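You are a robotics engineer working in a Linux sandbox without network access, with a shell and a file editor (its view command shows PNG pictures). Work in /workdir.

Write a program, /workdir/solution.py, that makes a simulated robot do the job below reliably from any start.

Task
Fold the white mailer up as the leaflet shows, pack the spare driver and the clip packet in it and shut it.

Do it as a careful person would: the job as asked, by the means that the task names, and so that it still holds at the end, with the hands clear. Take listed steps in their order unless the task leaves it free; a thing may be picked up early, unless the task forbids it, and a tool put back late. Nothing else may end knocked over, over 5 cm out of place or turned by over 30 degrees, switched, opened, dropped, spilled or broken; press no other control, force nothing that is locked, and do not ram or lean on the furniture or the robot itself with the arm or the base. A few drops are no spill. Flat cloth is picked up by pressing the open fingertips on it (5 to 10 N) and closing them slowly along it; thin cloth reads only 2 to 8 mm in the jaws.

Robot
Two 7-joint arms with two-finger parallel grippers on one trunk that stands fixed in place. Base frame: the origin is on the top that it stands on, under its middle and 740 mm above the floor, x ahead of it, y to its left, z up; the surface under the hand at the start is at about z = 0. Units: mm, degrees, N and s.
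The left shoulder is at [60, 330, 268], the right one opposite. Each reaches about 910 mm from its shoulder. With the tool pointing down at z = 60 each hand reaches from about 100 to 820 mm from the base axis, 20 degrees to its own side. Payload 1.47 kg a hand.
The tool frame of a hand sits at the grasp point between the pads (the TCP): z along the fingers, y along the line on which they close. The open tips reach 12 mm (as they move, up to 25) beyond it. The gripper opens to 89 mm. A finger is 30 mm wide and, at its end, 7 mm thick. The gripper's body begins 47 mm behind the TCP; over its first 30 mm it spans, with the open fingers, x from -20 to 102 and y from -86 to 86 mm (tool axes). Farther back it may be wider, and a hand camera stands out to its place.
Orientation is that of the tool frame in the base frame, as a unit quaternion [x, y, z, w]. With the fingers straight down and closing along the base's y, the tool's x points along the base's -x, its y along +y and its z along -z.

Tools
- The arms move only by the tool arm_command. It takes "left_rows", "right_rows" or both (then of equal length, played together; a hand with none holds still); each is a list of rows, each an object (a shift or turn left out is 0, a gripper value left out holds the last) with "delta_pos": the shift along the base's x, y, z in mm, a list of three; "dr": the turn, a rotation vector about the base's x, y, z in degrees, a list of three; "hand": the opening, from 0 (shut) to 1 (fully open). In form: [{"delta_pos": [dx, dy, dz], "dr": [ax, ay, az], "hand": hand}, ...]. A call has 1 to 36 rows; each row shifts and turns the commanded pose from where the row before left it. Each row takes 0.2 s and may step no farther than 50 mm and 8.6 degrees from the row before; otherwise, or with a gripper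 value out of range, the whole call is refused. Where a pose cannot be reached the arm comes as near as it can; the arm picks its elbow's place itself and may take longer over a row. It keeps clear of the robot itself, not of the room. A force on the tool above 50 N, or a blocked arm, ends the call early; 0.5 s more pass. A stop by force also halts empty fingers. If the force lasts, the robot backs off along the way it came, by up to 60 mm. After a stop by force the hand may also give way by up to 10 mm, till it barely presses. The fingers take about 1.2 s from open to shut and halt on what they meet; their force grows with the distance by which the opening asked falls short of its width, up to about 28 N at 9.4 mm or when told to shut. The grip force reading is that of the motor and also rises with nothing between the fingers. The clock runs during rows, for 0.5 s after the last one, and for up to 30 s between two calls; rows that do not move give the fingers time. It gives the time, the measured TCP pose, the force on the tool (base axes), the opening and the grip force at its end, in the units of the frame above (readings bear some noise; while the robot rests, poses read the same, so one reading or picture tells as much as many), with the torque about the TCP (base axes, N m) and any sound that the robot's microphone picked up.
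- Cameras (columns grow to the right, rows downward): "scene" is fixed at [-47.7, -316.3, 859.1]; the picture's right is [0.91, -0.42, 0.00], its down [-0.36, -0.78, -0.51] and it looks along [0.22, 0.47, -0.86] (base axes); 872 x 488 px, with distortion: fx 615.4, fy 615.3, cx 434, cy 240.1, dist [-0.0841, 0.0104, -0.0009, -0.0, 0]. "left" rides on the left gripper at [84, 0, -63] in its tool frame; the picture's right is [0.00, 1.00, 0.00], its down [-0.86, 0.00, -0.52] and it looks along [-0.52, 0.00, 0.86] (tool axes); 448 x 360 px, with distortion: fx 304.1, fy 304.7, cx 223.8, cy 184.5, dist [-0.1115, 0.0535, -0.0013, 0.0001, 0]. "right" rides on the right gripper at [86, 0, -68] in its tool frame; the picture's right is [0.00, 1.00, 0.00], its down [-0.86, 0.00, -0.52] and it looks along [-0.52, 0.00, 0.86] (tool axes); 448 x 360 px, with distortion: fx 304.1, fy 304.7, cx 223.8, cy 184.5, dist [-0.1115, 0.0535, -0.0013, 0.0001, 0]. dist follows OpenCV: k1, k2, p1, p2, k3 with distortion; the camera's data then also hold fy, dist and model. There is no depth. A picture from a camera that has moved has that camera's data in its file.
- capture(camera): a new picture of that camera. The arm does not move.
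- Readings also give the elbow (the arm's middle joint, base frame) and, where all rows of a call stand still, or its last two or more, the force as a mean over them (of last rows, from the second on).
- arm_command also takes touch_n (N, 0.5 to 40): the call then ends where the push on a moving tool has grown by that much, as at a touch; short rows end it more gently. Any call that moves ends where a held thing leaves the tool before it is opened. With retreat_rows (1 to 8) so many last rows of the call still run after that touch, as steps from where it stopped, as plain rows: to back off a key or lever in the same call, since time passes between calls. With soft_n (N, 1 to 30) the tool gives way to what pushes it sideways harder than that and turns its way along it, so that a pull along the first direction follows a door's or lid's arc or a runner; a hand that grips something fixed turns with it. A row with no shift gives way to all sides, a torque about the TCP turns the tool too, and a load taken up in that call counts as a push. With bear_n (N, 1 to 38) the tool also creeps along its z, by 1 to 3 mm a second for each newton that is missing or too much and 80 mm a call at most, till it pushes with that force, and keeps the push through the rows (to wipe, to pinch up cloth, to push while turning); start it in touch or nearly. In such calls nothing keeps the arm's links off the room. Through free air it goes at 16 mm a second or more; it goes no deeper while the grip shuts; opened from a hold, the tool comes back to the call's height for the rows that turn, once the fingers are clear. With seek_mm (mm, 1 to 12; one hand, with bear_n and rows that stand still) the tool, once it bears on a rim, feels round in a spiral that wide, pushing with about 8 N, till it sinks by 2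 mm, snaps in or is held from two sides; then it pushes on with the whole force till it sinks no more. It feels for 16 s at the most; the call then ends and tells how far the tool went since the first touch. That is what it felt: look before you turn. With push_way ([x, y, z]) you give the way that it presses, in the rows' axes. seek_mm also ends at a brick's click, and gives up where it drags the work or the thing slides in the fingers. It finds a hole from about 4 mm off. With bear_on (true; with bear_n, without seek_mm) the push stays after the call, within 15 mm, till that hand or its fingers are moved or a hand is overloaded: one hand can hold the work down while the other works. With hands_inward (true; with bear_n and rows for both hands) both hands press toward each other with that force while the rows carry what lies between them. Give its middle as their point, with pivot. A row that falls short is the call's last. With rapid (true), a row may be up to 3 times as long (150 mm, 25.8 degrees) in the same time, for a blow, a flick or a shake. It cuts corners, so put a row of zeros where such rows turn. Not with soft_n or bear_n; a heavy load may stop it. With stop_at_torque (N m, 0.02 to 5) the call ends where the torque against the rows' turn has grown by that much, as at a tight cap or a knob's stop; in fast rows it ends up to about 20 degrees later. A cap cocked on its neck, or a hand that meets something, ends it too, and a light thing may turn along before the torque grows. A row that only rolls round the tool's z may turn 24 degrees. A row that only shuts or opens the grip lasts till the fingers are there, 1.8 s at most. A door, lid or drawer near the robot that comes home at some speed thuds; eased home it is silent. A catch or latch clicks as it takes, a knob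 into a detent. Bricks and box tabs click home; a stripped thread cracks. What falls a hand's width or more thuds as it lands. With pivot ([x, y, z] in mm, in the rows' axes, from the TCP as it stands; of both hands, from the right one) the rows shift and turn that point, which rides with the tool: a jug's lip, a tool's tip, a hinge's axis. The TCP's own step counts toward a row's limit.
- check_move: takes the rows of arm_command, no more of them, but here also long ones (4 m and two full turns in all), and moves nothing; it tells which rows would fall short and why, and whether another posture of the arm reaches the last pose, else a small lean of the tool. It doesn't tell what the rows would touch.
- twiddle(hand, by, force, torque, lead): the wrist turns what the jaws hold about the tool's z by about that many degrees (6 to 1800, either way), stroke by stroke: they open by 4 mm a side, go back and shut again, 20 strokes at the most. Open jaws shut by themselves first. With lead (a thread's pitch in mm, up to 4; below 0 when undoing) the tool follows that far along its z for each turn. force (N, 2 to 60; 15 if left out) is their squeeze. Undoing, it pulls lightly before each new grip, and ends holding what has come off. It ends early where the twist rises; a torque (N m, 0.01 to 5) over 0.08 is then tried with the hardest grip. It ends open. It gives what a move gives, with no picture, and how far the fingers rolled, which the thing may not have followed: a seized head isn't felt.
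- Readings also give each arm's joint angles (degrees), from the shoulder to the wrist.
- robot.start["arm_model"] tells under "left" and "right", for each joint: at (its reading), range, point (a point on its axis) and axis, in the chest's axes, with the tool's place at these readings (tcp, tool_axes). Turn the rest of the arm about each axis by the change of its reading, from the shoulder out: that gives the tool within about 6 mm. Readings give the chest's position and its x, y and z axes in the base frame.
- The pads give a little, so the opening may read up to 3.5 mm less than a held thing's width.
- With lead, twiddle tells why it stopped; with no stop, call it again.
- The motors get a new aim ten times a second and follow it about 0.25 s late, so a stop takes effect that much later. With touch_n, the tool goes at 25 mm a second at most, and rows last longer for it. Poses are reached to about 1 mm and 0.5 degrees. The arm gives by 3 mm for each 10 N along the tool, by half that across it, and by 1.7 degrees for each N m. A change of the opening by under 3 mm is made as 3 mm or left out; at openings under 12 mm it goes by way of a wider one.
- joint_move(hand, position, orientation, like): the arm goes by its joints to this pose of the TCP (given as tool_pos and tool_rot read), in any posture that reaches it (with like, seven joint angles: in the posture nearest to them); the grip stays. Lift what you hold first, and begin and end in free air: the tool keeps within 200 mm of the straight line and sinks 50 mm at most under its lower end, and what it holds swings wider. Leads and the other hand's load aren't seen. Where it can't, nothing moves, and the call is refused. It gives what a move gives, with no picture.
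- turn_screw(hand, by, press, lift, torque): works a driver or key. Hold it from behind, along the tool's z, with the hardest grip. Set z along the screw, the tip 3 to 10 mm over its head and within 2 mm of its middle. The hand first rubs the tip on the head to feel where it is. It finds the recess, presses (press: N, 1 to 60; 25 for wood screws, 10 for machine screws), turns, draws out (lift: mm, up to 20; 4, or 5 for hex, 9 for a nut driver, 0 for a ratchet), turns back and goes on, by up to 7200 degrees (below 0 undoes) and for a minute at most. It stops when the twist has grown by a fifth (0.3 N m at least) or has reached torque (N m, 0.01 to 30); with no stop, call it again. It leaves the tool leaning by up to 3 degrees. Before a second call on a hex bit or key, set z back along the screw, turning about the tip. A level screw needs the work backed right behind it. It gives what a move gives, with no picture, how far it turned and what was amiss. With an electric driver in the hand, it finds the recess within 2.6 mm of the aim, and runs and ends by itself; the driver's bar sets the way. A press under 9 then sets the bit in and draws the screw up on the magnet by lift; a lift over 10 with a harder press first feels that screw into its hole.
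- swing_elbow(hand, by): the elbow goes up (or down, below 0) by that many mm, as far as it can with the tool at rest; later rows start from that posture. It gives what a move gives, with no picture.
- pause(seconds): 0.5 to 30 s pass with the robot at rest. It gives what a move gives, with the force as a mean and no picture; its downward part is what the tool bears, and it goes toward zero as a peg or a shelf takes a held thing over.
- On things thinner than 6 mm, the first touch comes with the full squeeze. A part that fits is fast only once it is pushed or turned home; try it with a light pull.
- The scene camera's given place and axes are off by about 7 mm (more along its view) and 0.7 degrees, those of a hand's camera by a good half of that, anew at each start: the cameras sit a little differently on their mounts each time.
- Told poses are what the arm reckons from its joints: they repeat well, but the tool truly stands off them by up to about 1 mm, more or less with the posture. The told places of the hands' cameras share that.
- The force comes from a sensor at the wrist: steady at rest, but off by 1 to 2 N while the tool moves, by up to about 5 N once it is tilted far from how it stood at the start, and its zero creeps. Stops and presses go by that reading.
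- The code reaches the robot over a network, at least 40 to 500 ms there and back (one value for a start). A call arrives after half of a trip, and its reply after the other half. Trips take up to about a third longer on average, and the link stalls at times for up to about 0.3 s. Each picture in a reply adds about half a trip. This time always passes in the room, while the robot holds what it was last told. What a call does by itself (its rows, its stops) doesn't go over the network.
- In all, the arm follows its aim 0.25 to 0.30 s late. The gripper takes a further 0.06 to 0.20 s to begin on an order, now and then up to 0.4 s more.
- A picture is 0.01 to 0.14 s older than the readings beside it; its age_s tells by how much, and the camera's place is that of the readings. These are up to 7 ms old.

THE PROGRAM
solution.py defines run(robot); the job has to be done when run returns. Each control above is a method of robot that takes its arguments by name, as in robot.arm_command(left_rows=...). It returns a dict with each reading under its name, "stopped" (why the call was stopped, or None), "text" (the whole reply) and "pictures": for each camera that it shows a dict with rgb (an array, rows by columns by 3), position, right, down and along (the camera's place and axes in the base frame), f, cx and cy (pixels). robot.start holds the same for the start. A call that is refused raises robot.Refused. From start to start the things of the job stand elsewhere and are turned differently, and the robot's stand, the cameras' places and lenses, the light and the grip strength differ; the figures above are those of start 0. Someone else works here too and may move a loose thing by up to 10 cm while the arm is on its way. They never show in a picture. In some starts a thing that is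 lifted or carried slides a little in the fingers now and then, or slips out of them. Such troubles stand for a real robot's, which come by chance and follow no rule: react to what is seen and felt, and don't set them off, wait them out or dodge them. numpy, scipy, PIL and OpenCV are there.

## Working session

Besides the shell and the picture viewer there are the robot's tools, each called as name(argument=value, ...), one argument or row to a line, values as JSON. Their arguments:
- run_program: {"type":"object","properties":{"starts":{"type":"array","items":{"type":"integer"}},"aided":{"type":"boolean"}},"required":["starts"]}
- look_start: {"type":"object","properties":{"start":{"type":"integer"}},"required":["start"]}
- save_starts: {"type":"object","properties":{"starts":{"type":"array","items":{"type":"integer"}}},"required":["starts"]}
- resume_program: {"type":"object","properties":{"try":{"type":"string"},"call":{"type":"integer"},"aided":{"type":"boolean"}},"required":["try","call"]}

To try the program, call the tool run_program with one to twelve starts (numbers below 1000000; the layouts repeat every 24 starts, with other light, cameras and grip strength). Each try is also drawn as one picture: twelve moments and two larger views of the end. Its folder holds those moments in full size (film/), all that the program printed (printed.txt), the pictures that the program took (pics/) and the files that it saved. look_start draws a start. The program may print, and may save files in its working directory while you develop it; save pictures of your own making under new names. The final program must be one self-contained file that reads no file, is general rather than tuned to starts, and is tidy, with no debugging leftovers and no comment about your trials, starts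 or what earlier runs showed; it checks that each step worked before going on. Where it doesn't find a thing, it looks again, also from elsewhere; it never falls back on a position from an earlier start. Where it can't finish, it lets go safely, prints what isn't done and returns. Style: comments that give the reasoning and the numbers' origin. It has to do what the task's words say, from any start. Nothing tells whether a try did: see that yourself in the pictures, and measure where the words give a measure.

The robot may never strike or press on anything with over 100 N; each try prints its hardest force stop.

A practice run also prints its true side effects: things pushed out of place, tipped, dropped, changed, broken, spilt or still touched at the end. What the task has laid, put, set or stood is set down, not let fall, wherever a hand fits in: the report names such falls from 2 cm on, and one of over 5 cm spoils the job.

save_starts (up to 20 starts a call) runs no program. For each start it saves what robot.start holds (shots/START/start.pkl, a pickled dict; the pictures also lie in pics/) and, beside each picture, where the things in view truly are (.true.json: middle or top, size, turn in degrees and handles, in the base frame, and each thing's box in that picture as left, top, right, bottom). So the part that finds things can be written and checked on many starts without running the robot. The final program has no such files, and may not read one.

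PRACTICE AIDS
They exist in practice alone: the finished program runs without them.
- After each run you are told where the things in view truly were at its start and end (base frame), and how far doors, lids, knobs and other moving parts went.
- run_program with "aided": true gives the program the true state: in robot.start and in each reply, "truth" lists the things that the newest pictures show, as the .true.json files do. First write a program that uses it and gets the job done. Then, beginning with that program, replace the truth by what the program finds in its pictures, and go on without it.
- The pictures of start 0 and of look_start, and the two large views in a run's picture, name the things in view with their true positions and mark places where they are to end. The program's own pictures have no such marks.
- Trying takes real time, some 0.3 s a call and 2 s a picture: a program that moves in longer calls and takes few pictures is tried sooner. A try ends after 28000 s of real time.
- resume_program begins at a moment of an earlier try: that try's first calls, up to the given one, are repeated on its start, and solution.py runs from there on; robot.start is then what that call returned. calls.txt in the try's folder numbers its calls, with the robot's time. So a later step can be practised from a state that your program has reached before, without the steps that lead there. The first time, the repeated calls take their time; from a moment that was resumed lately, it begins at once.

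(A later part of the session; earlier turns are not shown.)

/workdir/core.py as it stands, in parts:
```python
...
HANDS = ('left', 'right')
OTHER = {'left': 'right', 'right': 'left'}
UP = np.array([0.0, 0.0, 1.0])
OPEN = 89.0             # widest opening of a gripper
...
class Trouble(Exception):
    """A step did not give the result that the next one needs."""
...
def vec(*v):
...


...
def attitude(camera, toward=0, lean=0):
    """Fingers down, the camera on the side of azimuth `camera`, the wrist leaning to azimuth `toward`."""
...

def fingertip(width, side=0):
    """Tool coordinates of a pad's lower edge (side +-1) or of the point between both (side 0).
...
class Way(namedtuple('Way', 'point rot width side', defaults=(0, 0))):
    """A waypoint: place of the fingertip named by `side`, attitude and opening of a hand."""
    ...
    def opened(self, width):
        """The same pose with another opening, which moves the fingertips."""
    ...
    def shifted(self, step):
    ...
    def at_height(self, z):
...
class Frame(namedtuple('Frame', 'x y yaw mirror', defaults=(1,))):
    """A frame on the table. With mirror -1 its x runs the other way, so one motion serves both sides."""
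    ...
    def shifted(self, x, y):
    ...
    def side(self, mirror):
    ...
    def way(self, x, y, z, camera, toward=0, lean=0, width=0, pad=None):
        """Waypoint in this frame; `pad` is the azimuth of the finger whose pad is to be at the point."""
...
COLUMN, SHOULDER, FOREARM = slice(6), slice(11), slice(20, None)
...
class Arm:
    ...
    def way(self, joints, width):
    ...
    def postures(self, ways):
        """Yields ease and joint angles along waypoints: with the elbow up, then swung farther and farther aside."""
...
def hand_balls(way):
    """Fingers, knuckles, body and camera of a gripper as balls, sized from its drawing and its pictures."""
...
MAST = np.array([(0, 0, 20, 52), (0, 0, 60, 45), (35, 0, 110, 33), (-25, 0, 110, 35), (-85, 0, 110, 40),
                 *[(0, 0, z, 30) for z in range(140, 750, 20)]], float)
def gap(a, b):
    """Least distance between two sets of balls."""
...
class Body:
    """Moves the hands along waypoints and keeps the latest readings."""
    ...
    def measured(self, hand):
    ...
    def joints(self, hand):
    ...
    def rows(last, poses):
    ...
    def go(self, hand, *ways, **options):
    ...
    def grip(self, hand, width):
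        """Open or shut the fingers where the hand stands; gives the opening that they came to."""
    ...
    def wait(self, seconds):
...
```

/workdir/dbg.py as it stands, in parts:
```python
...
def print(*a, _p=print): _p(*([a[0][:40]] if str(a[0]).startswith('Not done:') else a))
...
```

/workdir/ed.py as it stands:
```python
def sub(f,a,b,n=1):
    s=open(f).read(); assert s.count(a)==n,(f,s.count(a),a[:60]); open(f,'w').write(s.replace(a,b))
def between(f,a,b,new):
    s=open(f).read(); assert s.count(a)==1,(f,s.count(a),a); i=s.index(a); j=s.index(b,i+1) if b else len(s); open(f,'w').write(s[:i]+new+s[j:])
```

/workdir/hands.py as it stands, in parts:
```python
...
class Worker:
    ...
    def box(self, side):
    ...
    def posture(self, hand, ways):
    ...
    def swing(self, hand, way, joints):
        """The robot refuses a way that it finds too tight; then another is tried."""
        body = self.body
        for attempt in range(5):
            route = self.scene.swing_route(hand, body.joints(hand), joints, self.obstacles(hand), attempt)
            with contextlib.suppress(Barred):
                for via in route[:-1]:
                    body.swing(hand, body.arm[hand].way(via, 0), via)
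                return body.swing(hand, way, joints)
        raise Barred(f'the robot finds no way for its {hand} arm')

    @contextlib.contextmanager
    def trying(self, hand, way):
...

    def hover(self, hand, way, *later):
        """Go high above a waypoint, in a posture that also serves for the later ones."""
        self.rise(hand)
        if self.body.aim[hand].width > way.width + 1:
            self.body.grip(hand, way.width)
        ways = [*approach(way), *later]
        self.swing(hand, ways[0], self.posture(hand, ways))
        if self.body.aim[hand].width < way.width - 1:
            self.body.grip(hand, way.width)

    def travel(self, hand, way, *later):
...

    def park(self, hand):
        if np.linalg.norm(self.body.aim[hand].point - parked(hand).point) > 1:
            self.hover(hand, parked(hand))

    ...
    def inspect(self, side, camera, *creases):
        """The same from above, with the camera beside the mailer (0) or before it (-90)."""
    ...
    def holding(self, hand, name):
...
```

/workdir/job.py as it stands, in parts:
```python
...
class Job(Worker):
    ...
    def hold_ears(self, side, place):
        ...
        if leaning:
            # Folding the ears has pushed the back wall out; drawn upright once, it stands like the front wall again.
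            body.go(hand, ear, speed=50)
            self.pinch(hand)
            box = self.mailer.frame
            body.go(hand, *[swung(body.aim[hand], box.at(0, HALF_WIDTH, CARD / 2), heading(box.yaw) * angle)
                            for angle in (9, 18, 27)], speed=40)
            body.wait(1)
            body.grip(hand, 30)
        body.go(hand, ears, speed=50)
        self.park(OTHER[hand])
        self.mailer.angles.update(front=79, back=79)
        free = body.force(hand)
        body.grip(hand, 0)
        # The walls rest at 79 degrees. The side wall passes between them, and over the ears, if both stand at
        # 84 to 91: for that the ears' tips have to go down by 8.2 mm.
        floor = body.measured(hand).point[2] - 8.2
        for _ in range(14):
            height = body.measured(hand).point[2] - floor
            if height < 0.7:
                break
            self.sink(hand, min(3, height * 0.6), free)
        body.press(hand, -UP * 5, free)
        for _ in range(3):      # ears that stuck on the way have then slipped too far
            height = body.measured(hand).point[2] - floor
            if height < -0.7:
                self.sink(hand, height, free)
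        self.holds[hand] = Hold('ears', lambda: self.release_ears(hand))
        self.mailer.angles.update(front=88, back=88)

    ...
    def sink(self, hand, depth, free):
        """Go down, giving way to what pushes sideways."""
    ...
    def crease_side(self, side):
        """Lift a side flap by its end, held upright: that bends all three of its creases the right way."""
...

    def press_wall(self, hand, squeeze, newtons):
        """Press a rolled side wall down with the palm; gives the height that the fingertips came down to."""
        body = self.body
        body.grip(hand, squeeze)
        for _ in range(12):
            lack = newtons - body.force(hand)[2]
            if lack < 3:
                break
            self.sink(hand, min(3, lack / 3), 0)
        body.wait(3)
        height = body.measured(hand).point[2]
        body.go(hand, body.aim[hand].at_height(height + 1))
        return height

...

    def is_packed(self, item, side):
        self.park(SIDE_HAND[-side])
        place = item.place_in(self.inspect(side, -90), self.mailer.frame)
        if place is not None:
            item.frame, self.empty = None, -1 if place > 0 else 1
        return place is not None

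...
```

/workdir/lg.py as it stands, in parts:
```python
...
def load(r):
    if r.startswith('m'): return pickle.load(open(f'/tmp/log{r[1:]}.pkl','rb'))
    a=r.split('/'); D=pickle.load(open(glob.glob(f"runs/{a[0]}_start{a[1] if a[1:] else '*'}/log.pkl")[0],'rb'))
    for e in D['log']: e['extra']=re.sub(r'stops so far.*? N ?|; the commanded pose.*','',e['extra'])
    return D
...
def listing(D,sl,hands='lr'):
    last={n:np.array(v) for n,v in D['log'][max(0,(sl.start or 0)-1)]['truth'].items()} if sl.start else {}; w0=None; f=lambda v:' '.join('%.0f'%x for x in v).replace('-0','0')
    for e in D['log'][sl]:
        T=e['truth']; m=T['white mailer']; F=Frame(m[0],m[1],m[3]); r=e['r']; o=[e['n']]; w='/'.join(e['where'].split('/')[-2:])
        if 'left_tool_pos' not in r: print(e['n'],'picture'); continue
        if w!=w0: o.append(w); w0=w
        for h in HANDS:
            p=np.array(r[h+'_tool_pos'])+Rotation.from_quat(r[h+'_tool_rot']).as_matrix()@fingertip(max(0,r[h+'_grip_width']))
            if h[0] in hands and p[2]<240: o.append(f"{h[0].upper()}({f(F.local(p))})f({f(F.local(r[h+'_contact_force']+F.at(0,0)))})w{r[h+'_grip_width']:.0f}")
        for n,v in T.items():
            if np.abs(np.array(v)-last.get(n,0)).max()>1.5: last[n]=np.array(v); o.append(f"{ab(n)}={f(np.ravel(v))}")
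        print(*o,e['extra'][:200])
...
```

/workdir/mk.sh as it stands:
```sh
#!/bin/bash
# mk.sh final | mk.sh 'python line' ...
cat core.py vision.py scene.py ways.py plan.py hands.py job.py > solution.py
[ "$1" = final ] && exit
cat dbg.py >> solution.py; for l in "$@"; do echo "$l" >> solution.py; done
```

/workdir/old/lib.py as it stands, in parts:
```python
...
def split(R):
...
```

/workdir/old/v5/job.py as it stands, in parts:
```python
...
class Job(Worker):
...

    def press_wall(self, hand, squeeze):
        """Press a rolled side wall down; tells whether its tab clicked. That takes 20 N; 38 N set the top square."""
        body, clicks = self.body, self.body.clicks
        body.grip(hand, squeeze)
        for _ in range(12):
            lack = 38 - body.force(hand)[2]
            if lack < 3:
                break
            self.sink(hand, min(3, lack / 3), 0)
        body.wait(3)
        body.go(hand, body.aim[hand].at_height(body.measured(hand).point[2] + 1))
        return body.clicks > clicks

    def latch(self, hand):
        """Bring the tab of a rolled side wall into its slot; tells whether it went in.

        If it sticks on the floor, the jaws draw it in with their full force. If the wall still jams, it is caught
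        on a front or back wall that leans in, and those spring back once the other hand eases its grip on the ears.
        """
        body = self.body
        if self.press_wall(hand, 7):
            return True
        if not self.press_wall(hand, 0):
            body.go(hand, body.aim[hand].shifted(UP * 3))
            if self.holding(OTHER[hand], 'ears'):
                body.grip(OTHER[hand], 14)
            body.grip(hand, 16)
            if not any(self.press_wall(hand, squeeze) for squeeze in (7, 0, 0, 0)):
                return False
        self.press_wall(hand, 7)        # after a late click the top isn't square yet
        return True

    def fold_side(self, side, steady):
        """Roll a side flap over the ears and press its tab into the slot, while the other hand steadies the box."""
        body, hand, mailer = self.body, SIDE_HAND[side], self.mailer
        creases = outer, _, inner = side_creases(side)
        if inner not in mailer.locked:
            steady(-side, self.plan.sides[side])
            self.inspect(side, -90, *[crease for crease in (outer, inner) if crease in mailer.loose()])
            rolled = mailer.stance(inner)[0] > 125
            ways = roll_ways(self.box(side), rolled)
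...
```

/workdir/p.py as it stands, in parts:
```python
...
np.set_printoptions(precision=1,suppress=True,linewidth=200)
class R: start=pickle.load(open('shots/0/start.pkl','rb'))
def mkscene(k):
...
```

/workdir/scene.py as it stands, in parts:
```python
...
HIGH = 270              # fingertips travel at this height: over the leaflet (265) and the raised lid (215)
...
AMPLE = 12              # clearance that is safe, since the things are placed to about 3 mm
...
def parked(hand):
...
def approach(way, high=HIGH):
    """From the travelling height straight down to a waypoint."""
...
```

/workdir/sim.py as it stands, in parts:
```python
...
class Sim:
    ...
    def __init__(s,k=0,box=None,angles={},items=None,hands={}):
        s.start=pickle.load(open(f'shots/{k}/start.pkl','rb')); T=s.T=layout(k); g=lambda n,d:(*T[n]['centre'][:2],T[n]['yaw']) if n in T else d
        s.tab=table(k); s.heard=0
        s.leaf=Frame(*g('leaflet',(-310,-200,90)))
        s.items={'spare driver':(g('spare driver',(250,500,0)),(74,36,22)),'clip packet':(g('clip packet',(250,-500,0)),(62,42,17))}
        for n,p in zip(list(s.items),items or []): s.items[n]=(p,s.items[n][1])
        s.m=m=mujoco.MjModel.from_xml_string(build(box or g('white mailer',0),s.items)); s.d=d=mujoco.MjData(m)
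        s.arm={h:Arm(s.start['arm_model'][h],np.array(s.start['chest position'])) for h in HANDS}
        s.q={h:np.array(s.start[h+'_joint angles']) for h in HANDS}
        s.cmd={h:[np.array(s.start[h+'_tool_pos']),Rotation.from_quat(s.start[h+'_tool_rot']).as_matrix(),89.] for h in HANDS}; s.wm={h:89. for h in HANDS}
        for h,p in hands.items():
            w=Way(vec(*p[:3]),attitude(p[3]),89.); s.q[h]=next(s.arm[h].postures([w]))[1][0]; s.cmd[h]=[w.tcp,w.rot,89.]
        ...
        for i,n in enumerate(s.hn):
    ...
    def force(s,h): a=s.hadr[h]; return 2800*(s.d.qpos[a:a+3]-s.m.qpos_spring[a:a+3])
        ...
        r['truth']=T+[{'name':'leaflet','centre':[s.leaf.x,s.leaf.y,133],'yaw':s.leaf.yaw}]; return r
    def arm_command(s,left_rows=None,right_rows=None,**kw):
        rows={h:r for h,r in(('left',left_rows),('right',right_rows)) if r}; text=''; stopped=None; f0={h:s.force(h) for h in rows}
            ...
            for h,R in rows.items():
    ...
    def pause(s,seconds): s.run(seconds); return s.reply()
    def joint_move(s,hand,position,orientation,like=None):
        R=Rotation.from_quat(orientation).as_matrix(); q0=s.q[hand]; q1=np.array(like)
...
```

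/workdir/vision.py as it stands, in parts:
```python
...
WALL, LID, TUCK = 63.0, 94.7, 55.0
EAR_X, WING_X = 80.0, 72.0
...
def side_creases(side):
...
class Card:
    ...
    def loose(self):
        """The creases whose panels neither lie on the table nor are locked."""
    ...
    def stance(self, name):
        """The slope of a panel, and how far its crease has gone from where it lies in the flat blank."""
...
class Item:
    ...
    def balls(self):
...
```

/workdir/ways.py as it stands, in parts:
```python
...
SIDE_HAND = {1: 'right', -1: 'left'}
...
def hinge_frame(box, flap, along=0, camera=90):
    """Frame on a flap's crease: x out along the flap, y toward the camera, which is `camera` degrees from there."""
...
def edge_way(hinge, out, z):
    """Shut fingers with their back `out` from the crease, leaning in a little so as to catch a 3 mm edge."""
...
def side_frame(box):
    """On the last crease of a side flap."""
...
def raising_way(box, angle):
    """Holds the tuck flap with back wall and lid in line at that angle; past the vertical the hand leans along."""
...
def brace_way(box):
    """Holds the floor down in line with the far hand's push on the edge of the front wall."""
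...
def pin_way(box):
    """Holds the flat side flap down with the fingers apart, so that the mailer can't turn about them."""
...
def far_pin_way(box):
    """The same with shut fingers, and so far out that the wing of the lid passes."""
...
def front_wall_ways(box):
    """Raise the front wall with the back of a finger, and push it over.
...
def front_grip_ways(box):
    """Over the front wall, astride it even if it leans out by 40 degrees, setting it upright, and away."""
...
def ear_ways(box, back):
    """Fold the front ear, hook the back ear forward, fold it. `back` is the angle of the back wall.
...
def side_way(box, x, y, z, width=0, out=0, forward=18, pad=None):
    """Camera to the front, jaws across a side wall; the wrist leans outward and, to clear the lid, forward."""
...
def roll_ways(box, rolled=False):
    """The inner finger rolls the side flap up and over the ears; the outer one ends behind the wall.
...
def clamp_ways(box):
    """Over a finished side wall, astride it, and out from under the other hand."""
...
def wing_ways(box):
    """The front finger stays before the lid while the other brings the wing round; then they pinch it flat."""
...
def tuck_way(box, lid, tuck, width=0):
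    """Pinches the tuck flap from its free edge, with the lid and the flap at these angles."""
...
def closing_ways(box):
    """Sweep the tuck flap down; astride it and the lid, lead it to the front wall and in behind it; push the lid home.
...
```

```bash
cd /workdir && export OMP_NUM_THREADS=1 PYTHONPATH=$PYTHONPATH:. && cat > ref.py <<'E'
from lg import *
np.set_printoptions(precision=0,suppress=True,linewidth=200)
class R: start=pickle.load(open('shots/0/start.pkl','rb'))
B=Body(R); ok=[]; seen=set()
def mg(h,q):
    b=B.arm[h].balls(np.array(q),60)[6:]; d=cdist(b[:,:3],MAST[:,:3])-b[:,3:]-MAST[:,3]; i,j=np.unravel_index(d.argmin(),d.shape); return round(d.min()),int(i+6),int(MAST[j,2])
for d in sorted(glob.glob('runs/05[249]_*')+glob.glob('runs/06*')):
    if not os.path.exists(d+'/log.pkl'): continue
    L=pickle.load(open(d+'/log.pkl','rb'))['log']; r=None; best={}
    for e in L:
        if 'left_tool_pos' in e['r']:
            r=e['r']
            for h in HANDS:
                g=mg(h,r[h+'_joint angles']); best[e['name']]=min(best.get(e['name'],(99,)),(*g,e['n']))
        for n,k,t in e.get('refused',[]):
            h=k['hand']; key=(d,tuple(np.round(np.array(k['position'])/15)))
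            if key in seen: continue
            seen.add(key); b=B.arm[h].balls(np.array(k['like']),60)
            print(d[5:],e['n'],h[0],'goal',mg(h,k['like']),'from',mg(h,r[h+'_joint angles']),'other %.0f self %.0f'%(gap(b,B.arm[OTHER[h]].balls(np.array(r[OTHER[h]+'_joint angles']),60)),gap(b[SHOULDER],b[FOREARM])))
    ok.append((d[5:].replace('_start','/'),best.get('joint_move'),best.get('arm_command')))
for o in sorted(ok,key=lambda o:o[1])[:10]: print(*o)
E
python ref.py | head -50
```

```text
052_start110 462 r goal (152, 9, 360) from (168, 9, 380) other 336 self 189
060_start66 319 l goal (45, 18, 560) from (107, 18, 580) other 2 self 295
060_start66 322 l goal (33, 19, 600) from (96, 18, 520) other 3 self 289
060/66 (-2, 35, 110, 115) (-8, 35, 110, 108)
054/138 (0, 35, 110, 141) (-5, 35, 110, 134)
052/114 (1, 35, 110, 136) (-5, 35, 110, 129)
054/105 (1, 35, 110, 137) (-5, 35, 110, 130)
054/134 (2, 35, 110, 116) (-3, 35, 110, 109)
060/62 (2, 35, 110, 126) (-4, 35, 110, 119)
052/110 (2, 35, 110, 141) (-4, 35, 110, 134)
059/39 (7, 35, 110, 97) (3, 35, 110, 90)
054/116 (7, 42, 110, 152) (2, 42, 110, 145)
060/68 (9, 42, 110, 138) (4, 42, 110, 131)
```

```bash
cd /workdir && export OMP_NUM_THREADS=1 PYTHONPATH=$PYTHONPATH:. && python - <<'E'
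exec(open('p.py').read())
import glob
B=Body(R); b=B.arm['left'].balls(vec(79,30,2,67,-23,96,-59),30)
for x,y,z in ((290,530,320),(250,580,320),(250,640,320),(200,660,320),(300,600,320),(150,680,320),(300,620,300)):
    e,p=next(B.arm['right'].postures([Way(vec(x,-y,z),attitude(0),OPEN)])); o=B.arm['right'].balls(p[0],OPEN)
    d=cdist(b[:,:3],o[:,:3])-b[:,3:]-o[:,3]; i,j=np.unravel_index(d.argmin(),d.shape); print(x,y,round(e,2),p[0],round(d.min()),i,j,b[i],o[j],'ymax',(abs(o[:,1])+o[:,3]).max().round())
P=[]
for f in glob.glob('shots/*/start.pkl'):
    s=pickle.load(open(f,'rb')); P.append((int(f.split('/')[1])%24,tuple(np.round(s['left_tool_pos'][:2],-1).astype(int).tolist()),tuple(np.round(s['right_tool_pos'][:2],-1).astype(int).tolist())))
print(*sorted(set(P)))
E
```

```text
290 530 1.0 [-41.  -34.   -0.  130.4  -0.   83.5 -41. ] 2 46 7 [ 158.9 -283.9  327.9   26. ] [ 125.6 -254.5  268.    46.8] ymax 619.0
250 580 1.0 [-52.8 -32.1  -0.  129.2  -0.   82.9 -52.8] -18 46 8 [ 158.9 -283.9  327.9   26. ] [ 121.9 -246.2  314.6   46.6] ymax 669.0
250 640 1.0 [-58.5 -22.4  -0.  121.9  -0.   80.5 -58.5] -37 46 8 [ 158.9 -283.9  327.9   26. ] [ 134.3 -259.9  318.9   46.6] ymax 729.0
200 660 1.0 [-67.  -23.4  -0.  122.7  -0.   80.7 -67. ] -50 46 8 [ 158.9 -283.9  327.9   26. ] [ 143.5 -270.9  318.5   46.6] ymax 749.0
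300 600 1.0 [-48.4 -22.8  -0.  122.3  -0.   80.6 -48.4] -19 46 8 [ 158.9 -283.9  327.9   26. ] [ 120.6 -247.6  318.7   46.6] ymax 689.0
150 680 1.0 [-75.6 -22.8  -0.  122.2  -0.   80.6 -75.6] -61 46 8 [ 158.9 -283.9  327.9   26. ] [ 151.5 -284.5  318.7   46.6] ymax 769.0
300 620 1.0 [-50.4 -20.   -0.  123.1   0.   76.8 -50.4] -25 46 8 [ 158.9 -283.9  327.9   26. ] [ 125.1 -251.8  319.7   46.6] ymax 709.0
(0, (70, 730), (460, 30)) (0, (70, 730), (510, 30)) (1, (460, -80), (70, -730)) (1, (460, -30), (70, -730)) (2, (390, 510), (390, 30)) (2, (400, 440), (460, 80)) (3, (460, -30), (70, -730)) (3, (460, -20), (70, -730)) (4, (70, 730), (390, 40)) (5, (70, 730), (390, 70)) (6, (70, 730), (460, 70)) (7, (460, 0), (70, -730)) (8, (390, -50), (70, -730)) (9, (70, 730), (460, 30)) (10, (70, 730), (460, 50)) (11, (460, -10), (70, -730)) (12, (400, 460), (390, 30)) (13, (460, -30), (70, -730)) (14, (70, 730), (460, 70)) (15, (70, 730), (460, 20)) (16, (420, 180), (420, -200)) (17, (390, -50), (70, -730)) (18, (70, 730), (390, 20)) (19, (430, 470), (450, 90)) (20, (500, -20), (70, -730)) (21, (70, 730), (510, 0)) (22, (410, 490), (390, 60)) (23, (460, -10), (190, -710))
```

```bash
cd /workdir && export OMP_NUM_THREADS=1 PYTHONPATH=$PYTHONPATH:. && cat > hh.py <<'E'
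from lg import *
o=[]
for d in sorted(sum([glob.glob('runs/%s*'%a) for a in sys.argv[1:]],[])):
    if not os.path.exists(d+'/log.pkl'): continue
    L=pickle.load(open(d+'/log.pkl','rb'))['log']
    for e in L:
        if e['where'].endswith(('latch/wait','press_wall/wait')):
            h=max(HANDS,key=lambda h:e['r'][h+'_contact_force'][2]); r=e['r']
            z=(np.array(r[h+'_tool_pos'])+Rotation.from_quat(r[h+'_tool_rot']).as_matrix()@fingertip(r[h+'_grip_width']))[2]
            if e['truth'][h+' wall top']>79 and z<25: o.append((round(float(z),1),round(e['truth'][h+' wall top']),round(L[-1]['truth'][h+' wall top'])))
print(*['%.1f:%d>%d'%x for x in sorted(o)])
E
python hh.py 052 054 059 060;  python lg.py 060/62 390:400 | cut -c1-190
```

```text
14.0:94>89 14.5:93>87 14.5:95>88 14.6:92>91 14.8:94>90 14.8:95>91 14.9:94>90 14.9:95>90 15.0:94>88 15.0:95>88 15.1:95>88 15.1:95>89 15.1:95>91 15.2:95>88 15.2:95>89 15.2:95>91 15.2:95>91 15.3:94>88 15.3:94>89 15.4:94>90 15.4:95>88 15.4:95>89 15.4:95>90 15.4:95>91 15.4:95>91 15.5:94>85 15.5:94>89 15.5:94>91 15.5:95>88 15.5:95>90 15.5:95>91 15.6:94>90 15.6:94>91 15.7:95>88 15.7:95>90 15.7:95>90 15.7:95>90 15.7:95>91 15.8:94>84 15.8:94>90 15.8:95>90 15.9:88>81 15.9:92>86 15.9:94>84 15.9:94>90 15.9:94>91 16.0:94>84 16.0:94>88 16.0:95>90 16.1:94>90 16.1:95>90 16.1:95>90 16.2:94>93 16.3:85>75 16.4:95>85 17.0:93>87 17.0:93>89 17.1:89>81 17.6:95>89 18.0:87>80 18.1:86>79 18.3:94>88 18.5:80>79 20.7:89>85
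390 picture
391 swing/swing 
392 
393 picture
394 hover/grip 
395 swing/swing 
396 pick/travel L(-551 -11 62)f(0 -1 0)w66 
397 picture
398 in_hand/pick L(-552 -11 38)f(0 -1 0)w66 sd=168 500 11 90 0 
399 L(-552 -11 19)f(0 0 1)w66 sd=160 491 11 90 0 stopped in row 1 (left hand): the force on the tool changed by as much as was asked
400 let_go/grip L(-553 -11 23)f(0 -1 0)w82 
```

```bash
cd /workdir && cat > /tmp/e.py <<'E'
from ed import *
between('job.py','    def press_wall(self','    def is_packed(','''    def press_wall(self, hand, squeeze):
        """Press a rolled side wall down; tells whether its tab clicked. That takes 20 N; 40 N set the top square."""
        body, clicks = self.body, self.body.clicks
        body.grip(hand, squeeze)
        with contextlib.suppress(Stopped):      # a stop only ends the push early
            for _ in range(12):
                lack = 40 - body.force(hand)[2]
                if lack < 3:
                    break
                self.sink(hand, min(3, lack / 3), 0)
            body.wait(3)
            body.go(hand, body.aim[hand].at_height(body.measured(hand).point[2] + 1))
        return body.clicks > clicks

    def latch(self, hand):
        """Bring the tab of a rolled side wall into its slot; tells whether it went in.

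        If it sticks on the floor, the jaws draw it in with their full force. A front or back wall that leans in
        holds the side wall back too, and springs back once the other hand eases its grip on the ears.
        """
        body = self.body
        latched = self.press_wall(hand, 7) or self.press_wall(hand, 0)
        if self.holding(OTHER[hand], 'ears'):
            body.grip(OTHER[hand], 14)
        if not latched:
            body.go(hand, body.aim[hand].shifted(UP * 3))
            body.grip(hand, 16)
            latched = any(self.press_wall(hand, squeeze) for squeeze in (7, 0, 0))
        return self.press_wall(hand, 7) or latched

    def roll_side(self, side):
        """Roll a side flap over the ears and press its tab into the slot."""
        body, hand, creases = self.body, SIDE_HAND[side], side_creases(side)
        rolled = self.mailer.stance(creases[-1])[0] > 125
        ways = roll_ways(self.box(side), rolled)
        if rolled:
            self.travel(hand, *ways)
        else:
            self.crease_side(side)
        self.mailer.angles.update(zip(creases, (51, 40, 71)))       # to where it springs back unless it latches
        body.go(hand, *ways, speed=80)
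        latched = self.latch(hand)
        body.grip(hand, 40)
        body.go(hand, body.aim[hand].at_height(60), self.box(side).way(80, -14, 110, -90, width=40))
        if not latched:
            raise Trouble('the tab of the side wall did not click home')

    def fold_side(self, side, steady):
        """Finish a side wall while the other hand steadies the box."""
        mailer = self.mailer
        creases = outer, _, inner = side_creases(side)
        if inner not in mailer.locked:
            steady(-side, self.plan.sides[side])
            self.inspect(side, -90, *[crease for crease in (outer, inner) if crease in mailer.loose()])
            if mailer.angles[outer] < 80:       # it stays upright only with its tab in the slot
                self.roll_side(side)
            mailer.locked |= {*creases, ('front ear', side), ('back ear', side), 'front', 'back'}
            mailer.angles.update(dict.fromkeys(mailer.locked, 90))
        self.park(SIDE_HAND[-side])
        self.inspect(side, -90)

''')
sub('job.py',"""            body.grip(hand, 30)
        body.go(hand, ears, speed=50)""","""            body.grip(hand, 30)
            body.go(hand, ear, speed=50)        # off the front ear, in case that has been pushed aside
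        body.go(hand, ears, speed=50)""")
sub('job.py',"""            if height < 0.7:
                break
            self.sink(hand, min(3, height * 0.6), free)""","""            if height < 0.7 or body.force(hand)[2] > 35:
                break
            self.sink(hand, min(3, height * 0.6), free)""")
sub('hands.py',"""                return body.swing(hand, way, joints)
""","""                return body.swing(hand, way, joints)
            if attempt and np.abs(joints - body.joints(hand)).max() < 30:       # rows may come nearer to the robot
                return body.go(hand, way.opened(body.aim[hand].width))
""")
sub('hands.py',"""        ways = [*approach(way), *later]
        self.swing(""","""        ways = [*approach(way), *later]
        self.give_way(OTHER[hand], ways)
        self.swing(""")
sub('hands.py',"""    def hover(self, hand""",'''    def give_way(self, hand, ways):
        """A parked arm turns its cranked shoulder away from waypoints of the other hand that come near it."""
        near = np.vstack([hand_balls(way) for way in ways]) + vec(0, 0, 0, AMPLE)
        if self.is_parked(hand) and gap(near, self.body.balls(hand)) < AMPLE / 2:
            self.swing(hand, parked(hand), self.scene.posture(hand, [parked(hand)], np.vstack([MAST, near])).joints)

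    def hover(self, hand''')
sub('hands.py',"""    def park(self, hand):
        if np.linalg.norm(self.body.aim[hand].point - parked(hand).point) > 1:
""","""    def is_parked(self, hand):
        return np.linalg.norm(self.body.aim[hand].point - parked(hand).point) < 1

    def park(self, hand):
        if not self.is_parked(hand):
""")
E
export OMP_NUM_THREADS=1 PYTHONPATH=$PYTHONPATH:. ; python /tmp/e.py && python - <<'E'
exec(open('p.py').read())
S=mkscene(18); B=S.body; box=Frame(334,-240,-50,-1); W=clamp_ways(box); ways=[*approach(W[0]),W[1]]
near=np.vstack([hand_balls(w) for w in ways]); print(gap(near,S.idle['right']))
for e,p in B.arm['right'].postures([parked('right')]):
    b=B.arm['right'].balls(p[0],OPEN); print(round(e,2),p[0],gap(near,b).round(),gap(b[6:],MAST).round(), gap(b,B.arm['left'].balls(vec(79,30,2,67,-23,96,-59),30)).round())
print(S.posture('right',[parked('right')],np.vstack([MAST,near+vec(0,0,0,12)]))[:2])
E
```

```text
-29.070692397046656
1.0 [-41.  -34.   -0.  130.4  -0.   83.5 -41. ] -29.0 152.0 2.0
0.95 [-15.9 -36.3 -17.8 130.1 -10.5  84.9 -29.5] 13.0 141.0 28.0
0.95 [-66.1 -36.3  17.8 130.2  10.5  84.9 -52.6] -61.0 128.0 -37.0
0.9 [ -0.9 -40.  -27.6 129.7 -17.3  87.1 -21.8] 15.0 153.0 28.0
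0.9 [-81.1 -40.   27.6 129.7  17.3  87.1 -60.2] -54.0 110.0 -53.0
(0.9, array([ -0.9, -40. , -27.6, 129.7, -17.3,  87.1, -21.8]))
```

```bash
cd /workdir && export OMP_NUM_THREADS=1 OPENBLAS_NUM_THREADS=1 PYTHONPATH=$PYTHONPATH:. && cat > near.py <<'E'
"""near.py TURNED X : room for each sub-step over y and yaw"""
exec(open('p.py').read())
S=mkscene(17); S.leaflet.frame=None; S.ahead=900
turned=int(sys.argv[1]); X=int(sys.argv[2])
if turned: SIDE_HAND.update({1:'left',-1:'right'})
def both(side,ways,hold):
    room,_,swept=S.room(SIDE_HAND[-side],[hold])
    return room>.1 and min(room,S.room(SIDE_HAND[side],[ways[0].at_height(HIGH),*ways],*swept).room)
def subs(box):
    o=box.side(-1); E=ear_ways(box,66); F=front_grip_ways(o)[2]; C=clamp_ways(o)[1]; H=side_way(o,EAR_X,1,19,0,forward=8)
    pf=edge_way(hinge_frame(o,'front',-32,-90),WALL+8,0); ps=edge_way(side_frame(box),73,0)
    return dict(raise_=([raising_way(o,a) for a in(56,100,141)],far_pin_way(o)),pryF=([pf],brace_way(o)),pushF=([pf,front_wall_ways(o)[1][-1]],pin_way(o)),takeF=(front_grip_ways(box)[:3:2],pin_way(o)),
      ears=([*E[0][::2],*E[1][3::2]],F),takeH=([side_way(box,EAR_X,32,29,30,forward=0),side_way(box,EAR_X,22,24,0,forward=27)],F),prySH=([ps],H),prySC=([ps],C),rollH=(roll_ways(box)[4::3],H),rollC=(roll_ways(box)[4::3],C),
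      wing=(wing_ways(box)[::3],C),tuck=([tuck_way(box,0,5,60),tuck_way(box,-25,78),*[w for p in closing_ways(box) for w in p][2::3]],C))
Y=range(-200,201,40); rows={}
for yaw in range(-60,61,20):
    for y in Y:
        for n,(w,h) in subs(Frame(X,y,yaw+(90 if turned else -90))).items():
            r=both(1,w,h); rows.setdefault(yaw,{}).setdefault(n,[]).append('.' if r<.2 else str(min(9,int(r*10))))
print('   ',*['%-11s'%n for n in rows[0]])
for yaw,R_ in rows.items(): print('%3d'%yaw,*[''.join(v) for v in R_.values()])
E
(python near.py 0 205 > /tmp/n0 2>&1 & python near.py 1 205 > /tmp/n1 2>&1; wait); cat /tmp/n0 /tmp/n1
```

```text
    raise_      pryF        pushF       takeF       ears        takeH       prySH       prySC       rollH       rollC       wing        tuck       
-60 .....39.... ........... .22...993.. ...54...... ........... .....429... ........... ........... ..3........ ..2........ ........... ...........
-40 ........... .2......... .......5... ......2.... ........... ......52... ........... ........... ...2....... ...2....... ........... ...........
-20 ..6........ ..2........ ..2........ .......2... ........... ....64..... ........... ........... ....2...... ....2...... ........... ...........
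  0 ...6....... ....2...... ....2...... .....3..... ........... ....44..... ........... ........... .....45.... .....43.... 52....3.... ...........
 20 ........... ....25..... ....2...... ........... .....2..... ...245..... 42....5.... .2....83... ......5.... ......63... .94...83... ...........
 40 ........... .......32.. .....2..... ....62..... ....244.... ....224.... 8999....... ..8........ .......3... ........5.. .89.....5.. ...........
 60 ........... .....2..... ......2.... 4.....2.... .23...85... ........... 899998..... ..89.....6. ....33..... ........... ..99.....6. ...........
    raise_      pryF        pushF       takeF       ears        takeH       prySH       prySC       rollH       rollC       wing        tuck       
-60 .....3..... ........... ..........3 ..........9 .....572... .....587... ....5999999 .....288889 ....5999999 .....288889 .....288889 ...........
-40 ........... ........... .....26.... .....26.... .....42.... .....4752.. ....5999999 ....6999999 ....5999999 ....6999999 ....6999999 ...........
-20 .......3... .....3..999 ......56.4. ......56.65 ........... .....762... ...26643234 56898643234 ...26999998 56899999998 566......24 ...........
  0 .......6... .....2468.. .....37963. .....374... ........... ...4884.... ..24....... 9984....... ..269997654 99999997654 34......... ...........
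 20 ........... ...22246876 .....5795.. ...357..... ........... 5689995.... 245........ 295........ 2469984.... 9999984.... ........... ...........
 40 ........87. .....357422 542...674.. 556675..... ........... 9999994.... ...4....... ...4....... 579983..... 999983..... ........... ...........
 60 ...498..88. ...77752... 99999852... 9..695..... ........... 9997.5..... .....2..... .....2..... 2....3..... 2....3..... ........... ...........
```

```bash
cd /workdir && export OMP_NUM_THREADS=1 OPENBLAS_NUM_THREADS=1 PYTHONPATH=$PYTHONPATH:. && ./mk.sh ATTEMPTS=5 && python -m pyflakes solution.py 2>&1 | head -5; python -c "import solution"
```

```text
python3.13: No module named pyflakes
```

run_program(
  starts=[66,73,62,90,58,60,80,81],
  aided=true,
)

```text
start 66: the program ran to its end; ended at 1086 s after 529 calls; force stops 0; side effects: none; picture: runs/061_start66/film.png
truly, at the start (base frame, mm): white mailer middle [21.0, 174.0, 2.0], turned -107.0 degrees; spare driver middle [150.0, 465.0, 11.0], turned 75.0 degrees; white mailer inside top [25.0, 173.0, 3.0], turned -107.0 degrees; clip packet middle [187.0, -109.0, 9.0], turned 120.0 degrees; leaflet middle [425.0, 259.0, 133.0], turned -92.0 degrees; white mailer tuck flap middle [246.0, 107.0, 2.0], turned to -0.0 degrees (shut 90.0, open 0.0)
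truly, at the end (base frame, mm): white mailer middle [263.0, -2.0, 2.0], turned -82.0 degrees; spare driver middle [262.0, 30.0, 14.0], turned -175.0 degrees; white mailer inside top [267.0, -1.0, 3.0], turned -82.0 degrees; clip packet middle [270.0, -29.0, 12.0], turned -172.0 degrees; leaflet middle [425.0, 259.0, 133.0], turned -91.0 degrees
truly, parts that move: white mailer tuck flap turns from 90 (shut) to 0 (open) degrees: -0 at the start, -33.7 to 115.2 on the way, 88.1 at the end; white mailer left inner wall turns from 90 (shut) to 0 (open) degrees: -0 at the start, -0 to 125.2 on the way, 91.2 at the end; white mailer right lid wing turns from 90 (shut) to 0 (open) degrees: 0 at the start, -1.4 to 172 on the way, 101.5 at the end; white mailer lid turns from 90 (shut) to 0 (open) degrees: -0 at the start, -13.9 to 91.5 on the way, 91.5 at the end; white mailer back wall turns from 90 (shut) to 0 (open) degrees: -0 at the start, -0 to 136.5 on the way, 91.2 at the end; white mailer right inner wall turns from 90 (shut) to 0 (open) degrees: -0 at the start, -0 to 128.3 on the way, 89.5 at the end; white mailer right back ear turns from 90 (shut) to 0 (open) degrees: 0 at the start, -2.6 to 151.5 on the way, 89.4 at the end; white mailer left lid wing turns from 90 (shut) to 0 (open) degrees: 0 at the start, -1.4 to 172 on the way, 96.6 at the end
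The mailer is packed and shut.
end #529 1086s (263 -2 -82) bw=91 fw=89 lbe=89 lfe=89 liw=91 llw=97 low=90 lwt=88 l=92 rbe=89 rfe=89 riw=90 rlw=102 row=90 rwt=90 tf=88 1977

start 73: the program ran to its end; ended at 1133 s after 495 calls; force stops 0; side effects: none; picture: runs/061_start73/film.png
truly, at the start (base frame, mm): white mailer middle [65.0, -166.0, 2.0], turned -73.0 degrees; spare driver middle [215.0, 92.0, 11.0], turned -110.0 degrees; white mailer inside top [69.0, -165.0, 3.0], turned -73.0 degrees; clip packet middle [149.0, -590.0, 9.0], turned 127.0 degrees; leaflet middle [499.0, -290.0, 133.0], turned -94.0 degrees; white mailer tuck flap middle [290.0, -98.0, 2.0], turned to -0.0 degrees (shut 90.0, open 0.0); white mailer lid middle [218.0, -120.0, 2.0], turned to -0.0 degrees (shut 90.0, open 0.0); white mailer left lid wing middle [190.0, -29.0, 2.0], turned to 0.0 degrees (shut 90.0, open 0.0); white mailer right lid wing middle [245.0, -211.0, 2.0], turned to 0.0 degrees (shut 90.0, open 0.0)
truly, at the end (base frame, mm): leaflet middle [499.0, -290.0, 133.0], turned -94.0 degrees
truly, parts that move: white mailer tuck flap turns from 90 (shut) to 0 (open) degrees: -0 at the start, -32 to 114.9 on the way, 88.1 at the end; white mailer lid turns from 90 (shut) to 0 (open) degrees: -0 at the start, -13.4 to 91.5 on the way, 91.5 at the end; white mailer left lid wing turns from 90 (shut) to 0 (open) degrees: 0 at the start, -1.5 to 172 on the way, 98 at the end; white mailer right lid wing turns from 90 (shut) to 0 (open) degrees: 0 at the start, -1.4 to 172 on the way, 98.1 at the end; white mailer right inner wall turns from 90 (shut) to 0 (open) degrees: -0 at the start, -0 to 126.3 on the way, 90.9 at the end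; white mailer right wall top turns from 90 (shut) to 0 (open) degrees: -0 at the start, -0.1 to 94.7 on the way, 88.5 at the end; white mailer back wall turns from 90 (shut) to 0 (open) degrees: -0 at the start, -0 to 135.9 on the way, 91.2 at the end; white mailer right back ear turns from 90 (shut) to 0 (open) degrees: 0 at the start, -1.4 to 152.4 on the way, 89.4 at the end
The mailer is packed and shut.
end #495 1132s (300 -18 -90) bw=91 fw=89 lbe=89 lfe=89 liw=89 llw=98 low=90 lwt=91 l=92 rbe=89 rfe=89 riw=91 rlw=98 row=90 rwt=88 tf=88 1851

start 62: the program ran to its end; ended at 1108 s after 519 calls; force stops 0; side effects: none; picture: runs/061_start62/film.png
truly, at the start (base frame, mm): white mailer middle [3.0, 166.0, 2.0], turned -112.0 degrees; spare driver middle [162.0, 438.0, 11.0], turned 154.0 degrees; white mailer inside top [7.0, 165.0, 3.0], turned -112.0 degrees; clip packet middle [10.0, -179.0, 9.0], turned 3.0 degrees; leaflet middle [412.0, 272.0, 133.0], turned -77.0 degrees; white mailer tuck flap middle [221.0, 79.0, 2.0], turned to -0.0 degrees (shut 90.0, open 0.0); white mailer lid middle [151.0, 107.0, 2.0], turned to -0.0 degrees (shut 90.0, open 0.0); white mailer left lid wing middle [186.0, 195.0, 2.0], turned to 0.0 degrees (shut 90.0, open 0.0)
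truly, at the end (base frame, mm): white mailer middle [299.0, -1.0, 2.0], turned -82.0 degrees; spare driver middle [298.0, 31.0, 14.0], turned -173.0 degrees; white mailer inside top [303.0, -1.0, 3.0], turned -82.0 degrees; clip packet middle [306.0, -29.0, 12.0], turned -173.0 degrees; leaflet middle [412.0, 272.0, 133.0], turned -77.0 degrees
truly, parts that move: white mailer tuck flap turns from 90 (shut) to 0 (open) degrees: -0 at the start, -32.8 to 115.1 on the way, 88.1 at the end; white mailer lid turns from 90 (shut) to 0 (open) degrees: -0 at the start, -13.4 to 91.5 on the way, 91.5 at the end; white mailer left lid wing turns from 90 (shut) to 0 (open) degrees: 0 at the start, -1.4 to 172 on the way, 101.5 at the end; white mailer right lid wing turns from 90 (shut) to 0 (open) degrees: 0 at the start, -1.4 to 172 on the way, 97.4 at the end; white mailer back wall turns from 90 (shut) to 0 (open) degrees: -0 at the start, -0.1 to 136.1 on the way, 91.2 at the end; white mailer right back ear turns from 90 (shut) to 0 (open) degrees: 0 at the start, -1.3 to 150.7 on the way, 89.4 at the end; white mailer left back ear turns from 90 (shut) to 0 (open) degrees: 0 at the start, -2.1 to 146.9 on the way, 89.4 at the end; white mailer right outer wall turns from 90 (shut) to 0 (open) degrees: -0 at the start, -0 to 90.5 on the way, 89.6 at the end
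The mailer is packed and shut.
end #519 1107s (299 -1 -82) bw=91 fw=89 lbe=89 lfe=89 liw=92 llw=102 low=90 lwt=88 l=92 rbe=89 rfe=89 riw=89 rlw=97 row=90 rwt=90 tf=88 2003

start 90: the simulator could not run this start; take another

start 58: the program ran to its end; ended at 1126 s after 509 calls; force stops 0; side effects: none; picture: runs/061_start58/film.png
truly, at the start (base frame, mm): white mailer middle [74.0, 161.0, 2.0], turned -146.0 degrees; spare driver middle [176.0, 384.0, 11.0], turned -137.0 degrees; white mailer inside top [77.0, 158.0, 3.0], turned -146.0 degrees; clip packet middle [52.0, -113.0, 9.0], turned -115.0 degrees; leaflet middle [524.0, 220.0, 133.0], turned -85.0 degrees; white mailer left lid wing middle [242.0, 82.0, 2.0], turned to 0.0 degrees (shut 90.0, open 0.0); white mailer left back ear middle [203.0, 152.0, 2.0], turned to 0.0 degrees (shut 90.0, open 0.0); white mailer tuck flap middle [205.0, -33.0, 2.0], turned to -0.0 degrees (shut 90.0, open 0.0); white mailer left inner wall middle [227.0, 264.0, 2.0], turned to -0.0 degrees (shut 90.0, open 0.0); white mailer lid middle [163.0, 29.0, 2.0], turned to -0.0 degrees (shut 90.0, open 0.0); white mailer left wall top middle [199.0, 245.0, 2.0], turned to -0.0 degrees (shut 90.0, open 0.0); white mailer left outer wall middle [170.0, 225.0, 2.0], turned to -0.0 degrees (shut 90.0, open 0.0); white mailer back wall middle [120.0, 94.0, 2.0], turned to -0.0 degrees (shut 90.0, open 0.0)
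truly, at the end (base frame, mm): white mailer middle [299.0, 19.0, 2.0], turned -91.0 degrees; spare driver middle [300.0, 52.0, 14.0], turned -3.0 degrees; white mailer inside top [303.0, 19.0, 3.0], turned -91.0 degrees; clip packet middle [300.0, -9.0, 12.0], turned -1.0 degrees
truly, parts that move: white mailer left lid wing turns from 90 (shut) to 0 (open) degrees: 0 at the start, -1.4 to 172 on the way, 101.7 at the end; white mailer left back ear turns from 90 (shut) to 0 (open) degrees: 0 at the start, -1.3 to 151.7 on the way, 89.4 at the end; white mailer tuck flap turns from 90 (shut) to 0 (open) degrees: -0 at the start, -33.7 to 115.2 on the way, 88.1 at the end; white mailer left inner wall turns from 90 (shut) to 0 (open) degrees: -0 at the start, -0 to 99.8 on the way, 88.9 at the end; white mailer lid turns from 90 (shut) to 0 (open) degrees: -0 at the start, -13.5 to 91.5 on the way, 91.5 at the end; white mailer left wall top turns from 90 (shut) to 0 (open) degrees: -0 at the start, -0.1 to 94.7 on the way, 90.5 at the end; white mailer left outer wall turns from 90 (shut) to 0 (open) degrees: -0 at the start, -0.1 to 90.3 on the way, 89.6 at the end; white mailer back wall turns from 90 (shut) to 0 (open) degrees: -0 at the start, -0 to 136.5 on the way, 91.2 at the end
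refused after 52 it found no way there; nothing moved
The mailer is packed and shut.
end #508 1125s (299 19 -91) bw=91 fw=89 lbe=89 lfe=89 liw=89 llw=102 low=90 lwt=90 l=92 rbe=89 rfe=89 riw=89 rlw=102 row=90 rwt=90 tf=88 1828

start 60: the program ran to its end; ended at 928 s after 505 calls; force stops 0; side effects: none; picture: runs/061_start60/film.png
truly, at the start (base frame, mm): white mailer middle [83.0, 175.0, 2.0], turned -114.0 degrees; spare driver middle [211.0, 572.0, 11.0], turned -9.0 degrees; clip packet middle [160.0, -185.0, 9.0], turned -13.0 degrees; leaflet middle [488.0, 310.0, 133.0], turned -75.0 degrees; white mailer tuck flap middle [298.0, 81.0, 2.0], turned to -0.0 degrees (shut 90.0, open 0.0); white mailer left lid wing middle [266.0, 198.0, 2.0], turned to 0.0 degrees (shut 90.0, open 0.0); white mailer lid middle [229.0, 111.0, 2.0], turned to -0.0 degrees (shut 90.0, open 0.0); white mailer left back ear middle [196.0, 236.0, 2.0], turned to 0.0 degrees (shut 90.0, open 0.0); white mailer back wall middle [157.0, 143.0, 2.0], turned to -0.0 degrees (shut 90.0, open 0.0)
truly, at the end (base frame, mm): white mailer middle [300.0, 20.0, 2.0], turned -91.0 degrees; spare driver middle [303.0, 57.0, 14.0], turned 179.0 degrees; white mailer inside top [304.0, 20.0, 3.0], turned -91.0 degrees; clip packet middle [303.0, -5.0, 12.0], turned -180.0 degrees; leaflet middle [488.0, 310.0, 133.0], turned -75.0 degrees
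truly, parts that move: white mailer tuck flap turns from 90 (shut) to 0 (open) degrees: -0 at the start, -33.6 to 114.7 on the way, 88.1 at the end; white mailer left lid wing turns from 90 (shut) to 0 (open) degrees: 0 at the start, -1.4 to 172 on the way, 101.3 at the end; white mailer lid turns from 90 (shut) to 0 (open) degrees: -0 at the start, -13.3 to 91.5 on the way, 91.5 at the end; white mailer left back ear turns from 90 (shut) to 0 (open) degrees: 0 at the start, -1.3 to 150.5 on the way, 89.4 at the end; white mailer back wall turns from 90 (shut) to 0 (open) degrees: -0 at the start, -0 to 136.2 on the way, 91.2 at the end; white mailer left inner wall turns from 90 (shut) to 0 (open) degrees: -0 at the start, -0 to 125.1 on the way, 90.6 at the end; white mailer left wall top turns from 90 (shut) to 0 (open) degrees: -0 at the start, -0.2 to 94.7 on the way, 88.6 at the end; white mailer left outer wall turns from 90 (shut) to 0 (open) degrees: -0 at the start, -0.1 to 90.5 on the way, 89.6 at the end
The mailer is packed and shut.
end #505 928s (300 20 -91) bw=91 fw=89 lbe=89 lfe=89 liw=91 llw=101 low=90 lwt=89 l=92 rbe=89 rfe=89 riw=89 rlw=101 row=90 rwt=91 tf=88 1549

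start 80: the program ran to its end; ended at 901 s after 503 calls; force stops 0; side effects: none; picture: runs/061_start80/film.png
truly, at the start (base frame, mm): white mailer middle [110.0, -185.0, 2.0], turned -27.0 degrees; spare driver middle [273.0, 117.0, 11.0], turned -140.0 degrees; white mailer inside top [112.0, -182.0, 3.0], turned -27.0 degrees; clip packet middle [181.0, -511.0, 9.0], turned -83.0 degrees; leaflet middle [509.0, -15.0, 133.0], turned -89.0 degrees; white mailer right lid wing middle [267.0, -87.0, 2.0], turned to 0.0 degrees (shut 90.0, open 0.0); white mailer right back ear middle [237.0, -161.0, 2.0], turned to 0.0 degrees (shut 90.0, open 0.0); white mailer tuck flap middle [217.0, 24.0, 2.0], turned to -0.0 degrees (shut 90.0, open 0.0); white mailer lid middle [183.0, -43.0, 2.0], turned to -0.0 degrees (shut 90.0, open 0.0); white mailer right inner wall middle [274.0, -269.0, 2.0], turned to -0.0 degrees (shut 90.0, open 0.0); white mailer right wall top middle [244.0, -253.0, 2.0], turned to -0.0 degrees (shut 90.0, open 0.0); white mailer right outer wall middle [213.0, -238.0, 2.0], turned to -0.0 degrees (shut 90.0, open 0.0); white mailer back wall middle [147.0, -114.0, 2.0], turned to -0.0 degrees (shut 90.0, open 0.0); white mailer left lid wing middle [98.0, -1.0, 2.0], turned to 0.0 degrees (shut 90.0, open 0.0); white mailer right front ear middle [165.0, -302.0, 2.0], turned to -0.0 degrees (shut 90.0, open 0.0)
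truly, at the end (base frame, mm): 
truly, parts that move: white mailer right lid wing turns from 90 (shut) to 0 (open) degrees: 0 at the start, -1.4 to 172 on the way, 95.7 at the end; white mailer right back ear turns from 90 (shut) to 0 (open) degrees: 0 at the start, -1.3 to 153.4 on the way, 89.4 at the end; white mailer tuck flap turns from 90 (shut) to 0 (open) degrees: -0 at the start, -33.3 to 121.1 on the way, 88.1 at the end; white mailer lid turns from 90 (shut) to 0 (open) degrees: -0 at the start, -13.2 to 91.5 on the way, 91.5 at the end; white mailer right inner wall turns from 90 (shut) to 0 (open) degrees: -0 at the start, -0 to 112.4 on the way, 90 at the end; white mailer right wall top turns from 90 (shut) to 0 (open) degrees: -0 at the start, -0.1 to 94.5 on the way, 89 at the end; white mailer right outer wall turns from 90 (shut) to 0 (open) degrees: -0 at the start, -0.1 to 90.3 on the way, 89.6 at the end; white mailer back wall turns from 90 (shut) to 0 (open) degrees: -0 at the start, -0 to 136.2 on the way, 91.2 at the end
The mailer is packed and shut.
end #503 901s (296 -19 -89) bw=91 fw=89 lbe=89 lfe=89 liw=88 llw=96 low=90 lwt=91 l=92 rbe=89 rfe=89 riw=90 rlw=96 row=90 rwt=89 tf=88 1429

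start 81: the program ran to its end; ended at 970 s after 532 calls; force stops 0; side effects: none; picture: runs/061_start81/film.png
truly, at the start (base frame, mm): white mailer middle [102.0, 154.0, 2.0], turned -122.0 degrees; spare driver middle [197.0, 434.0, 11.0], turned 169.0 degrees; white mailer inside top [105.0, 151.0, 3.0], turned -122.0 degrees; clip packet middle [236.0, -104.0, 9.0], turned 168.0 degrees; leaflet middle [481.0, 115.0, 133.0], turned -83.0 degrees; white mailer tuck flap middle [300.0, 28.0, 2.0], turned to -0.0 degrees (shut 90.0, open 0.0); white mailer left lid wing middle [287.0, 149.0, 2.0], turned to 0.0 degrees (shut 90.0, open 0.0); white mailer lid middle [237.0, 68.0, 2.0], turned to -0.0 degrees (shut 90.0, open 0.0); white mailer left back ear middle [223.0, 197.0, 2.0], turned to 0.0 degrees (shut 90.0, open 0.0); white mailer right lid wing middle [186.0, -12.0, 2.0], turned to 0.0 degrees (shut 90.0, open 0.0); white mailer back wall middle [170.0, 111.0, 2.0], turned to -0.0 degrees (shut 90.0, open 0.0); white mailer right back ear middle [115.0, 26.0, 2.0], turned to 0.0 degrees (shut 90.0, open 0.0); white mailer left outer wall middle [163.0, 251.0, 2.0], turned to -0.0 degrees (shut 90.0, open 0.0); white mailer left wall top middle [182.0, 280.0, 2.0], turned to -0.0 degrees (shut 90.0, open 0.0); white mailer left inner wall middle [200.0, 309.0, 2.0], turned to -0.0 degrees (shut 90.0, open 0.0)
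truly, at the end (base frame, mm): white mailer middle [296.0, 18.0, 2.0], turned -92.0 degrees; spare driver middle [301.0, 52.0, 14.0], turned -3.0 degrees; white mailer inside top [300.0, 18.0, 3.0], turned -92.0 degrees; clip packet middle [299.0, -8.0, 12.0], turned 178.0 degrees
truly, parts that move: white mailer tuck flap turns from 90 (shut) to 0 (open) degrees: -0 at the start, -33.7 to 119.9 on the way, 88.1 at the end; white mailer left lid wing turns from 90 (shut) to 0 (open) degrees: 0 at the start, -1.4 to 172 on the way, 95.5 at the end; white mailer lid turns from 90 (shut) to 0 (open) degrees: -0 at the start, -13.8 to 91.5 on the way, 91.5 at the end; white mailer left back ear turns from 90 (shut) to 0 (open) degrees: 0 at the start, -2.4 to 150.2 on the way, 89.4 at the end; white mailer right lid wing turns from 90 (shut) to 0 (open) degrees: 0 at the start, -1.4 to 172 on the way, 95.6 at the end; white mailer back wall turns from 90 (shut) to 0 (open) degrees: -0 at the start, -0 to 136.3 on the way, 91.2 at the end; white mailer right back ear turns from 90 (shut) to 0 (open) degrees: 0 at the start, -1.3 to 152.8 on the way, 89.4 at the end; white mailer left outer wall turns from 90 (shut) to 0 (open) degrees: -0 at the start, -4.6 to 90.5 on the way, 89.6 at the end
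8 #397 717s (305 20 -90) bw=89 fw=90 lbe=89 lfe=89 liw=90 low=90 lwt=90 rbe=89 rfe=89 riw=86 row=90 rwt=94 tf=4
Could not pack the spare driver: stopped (left hand): the held thing left the tool; the commanded pose is now the measured one.
The mailer is packed and shut.
end #532 970s (296 18 -92) liw=92 llw=96 lwt=87 l=92 riw=89 rlw=96 rwt=91 tf=88 1587
```

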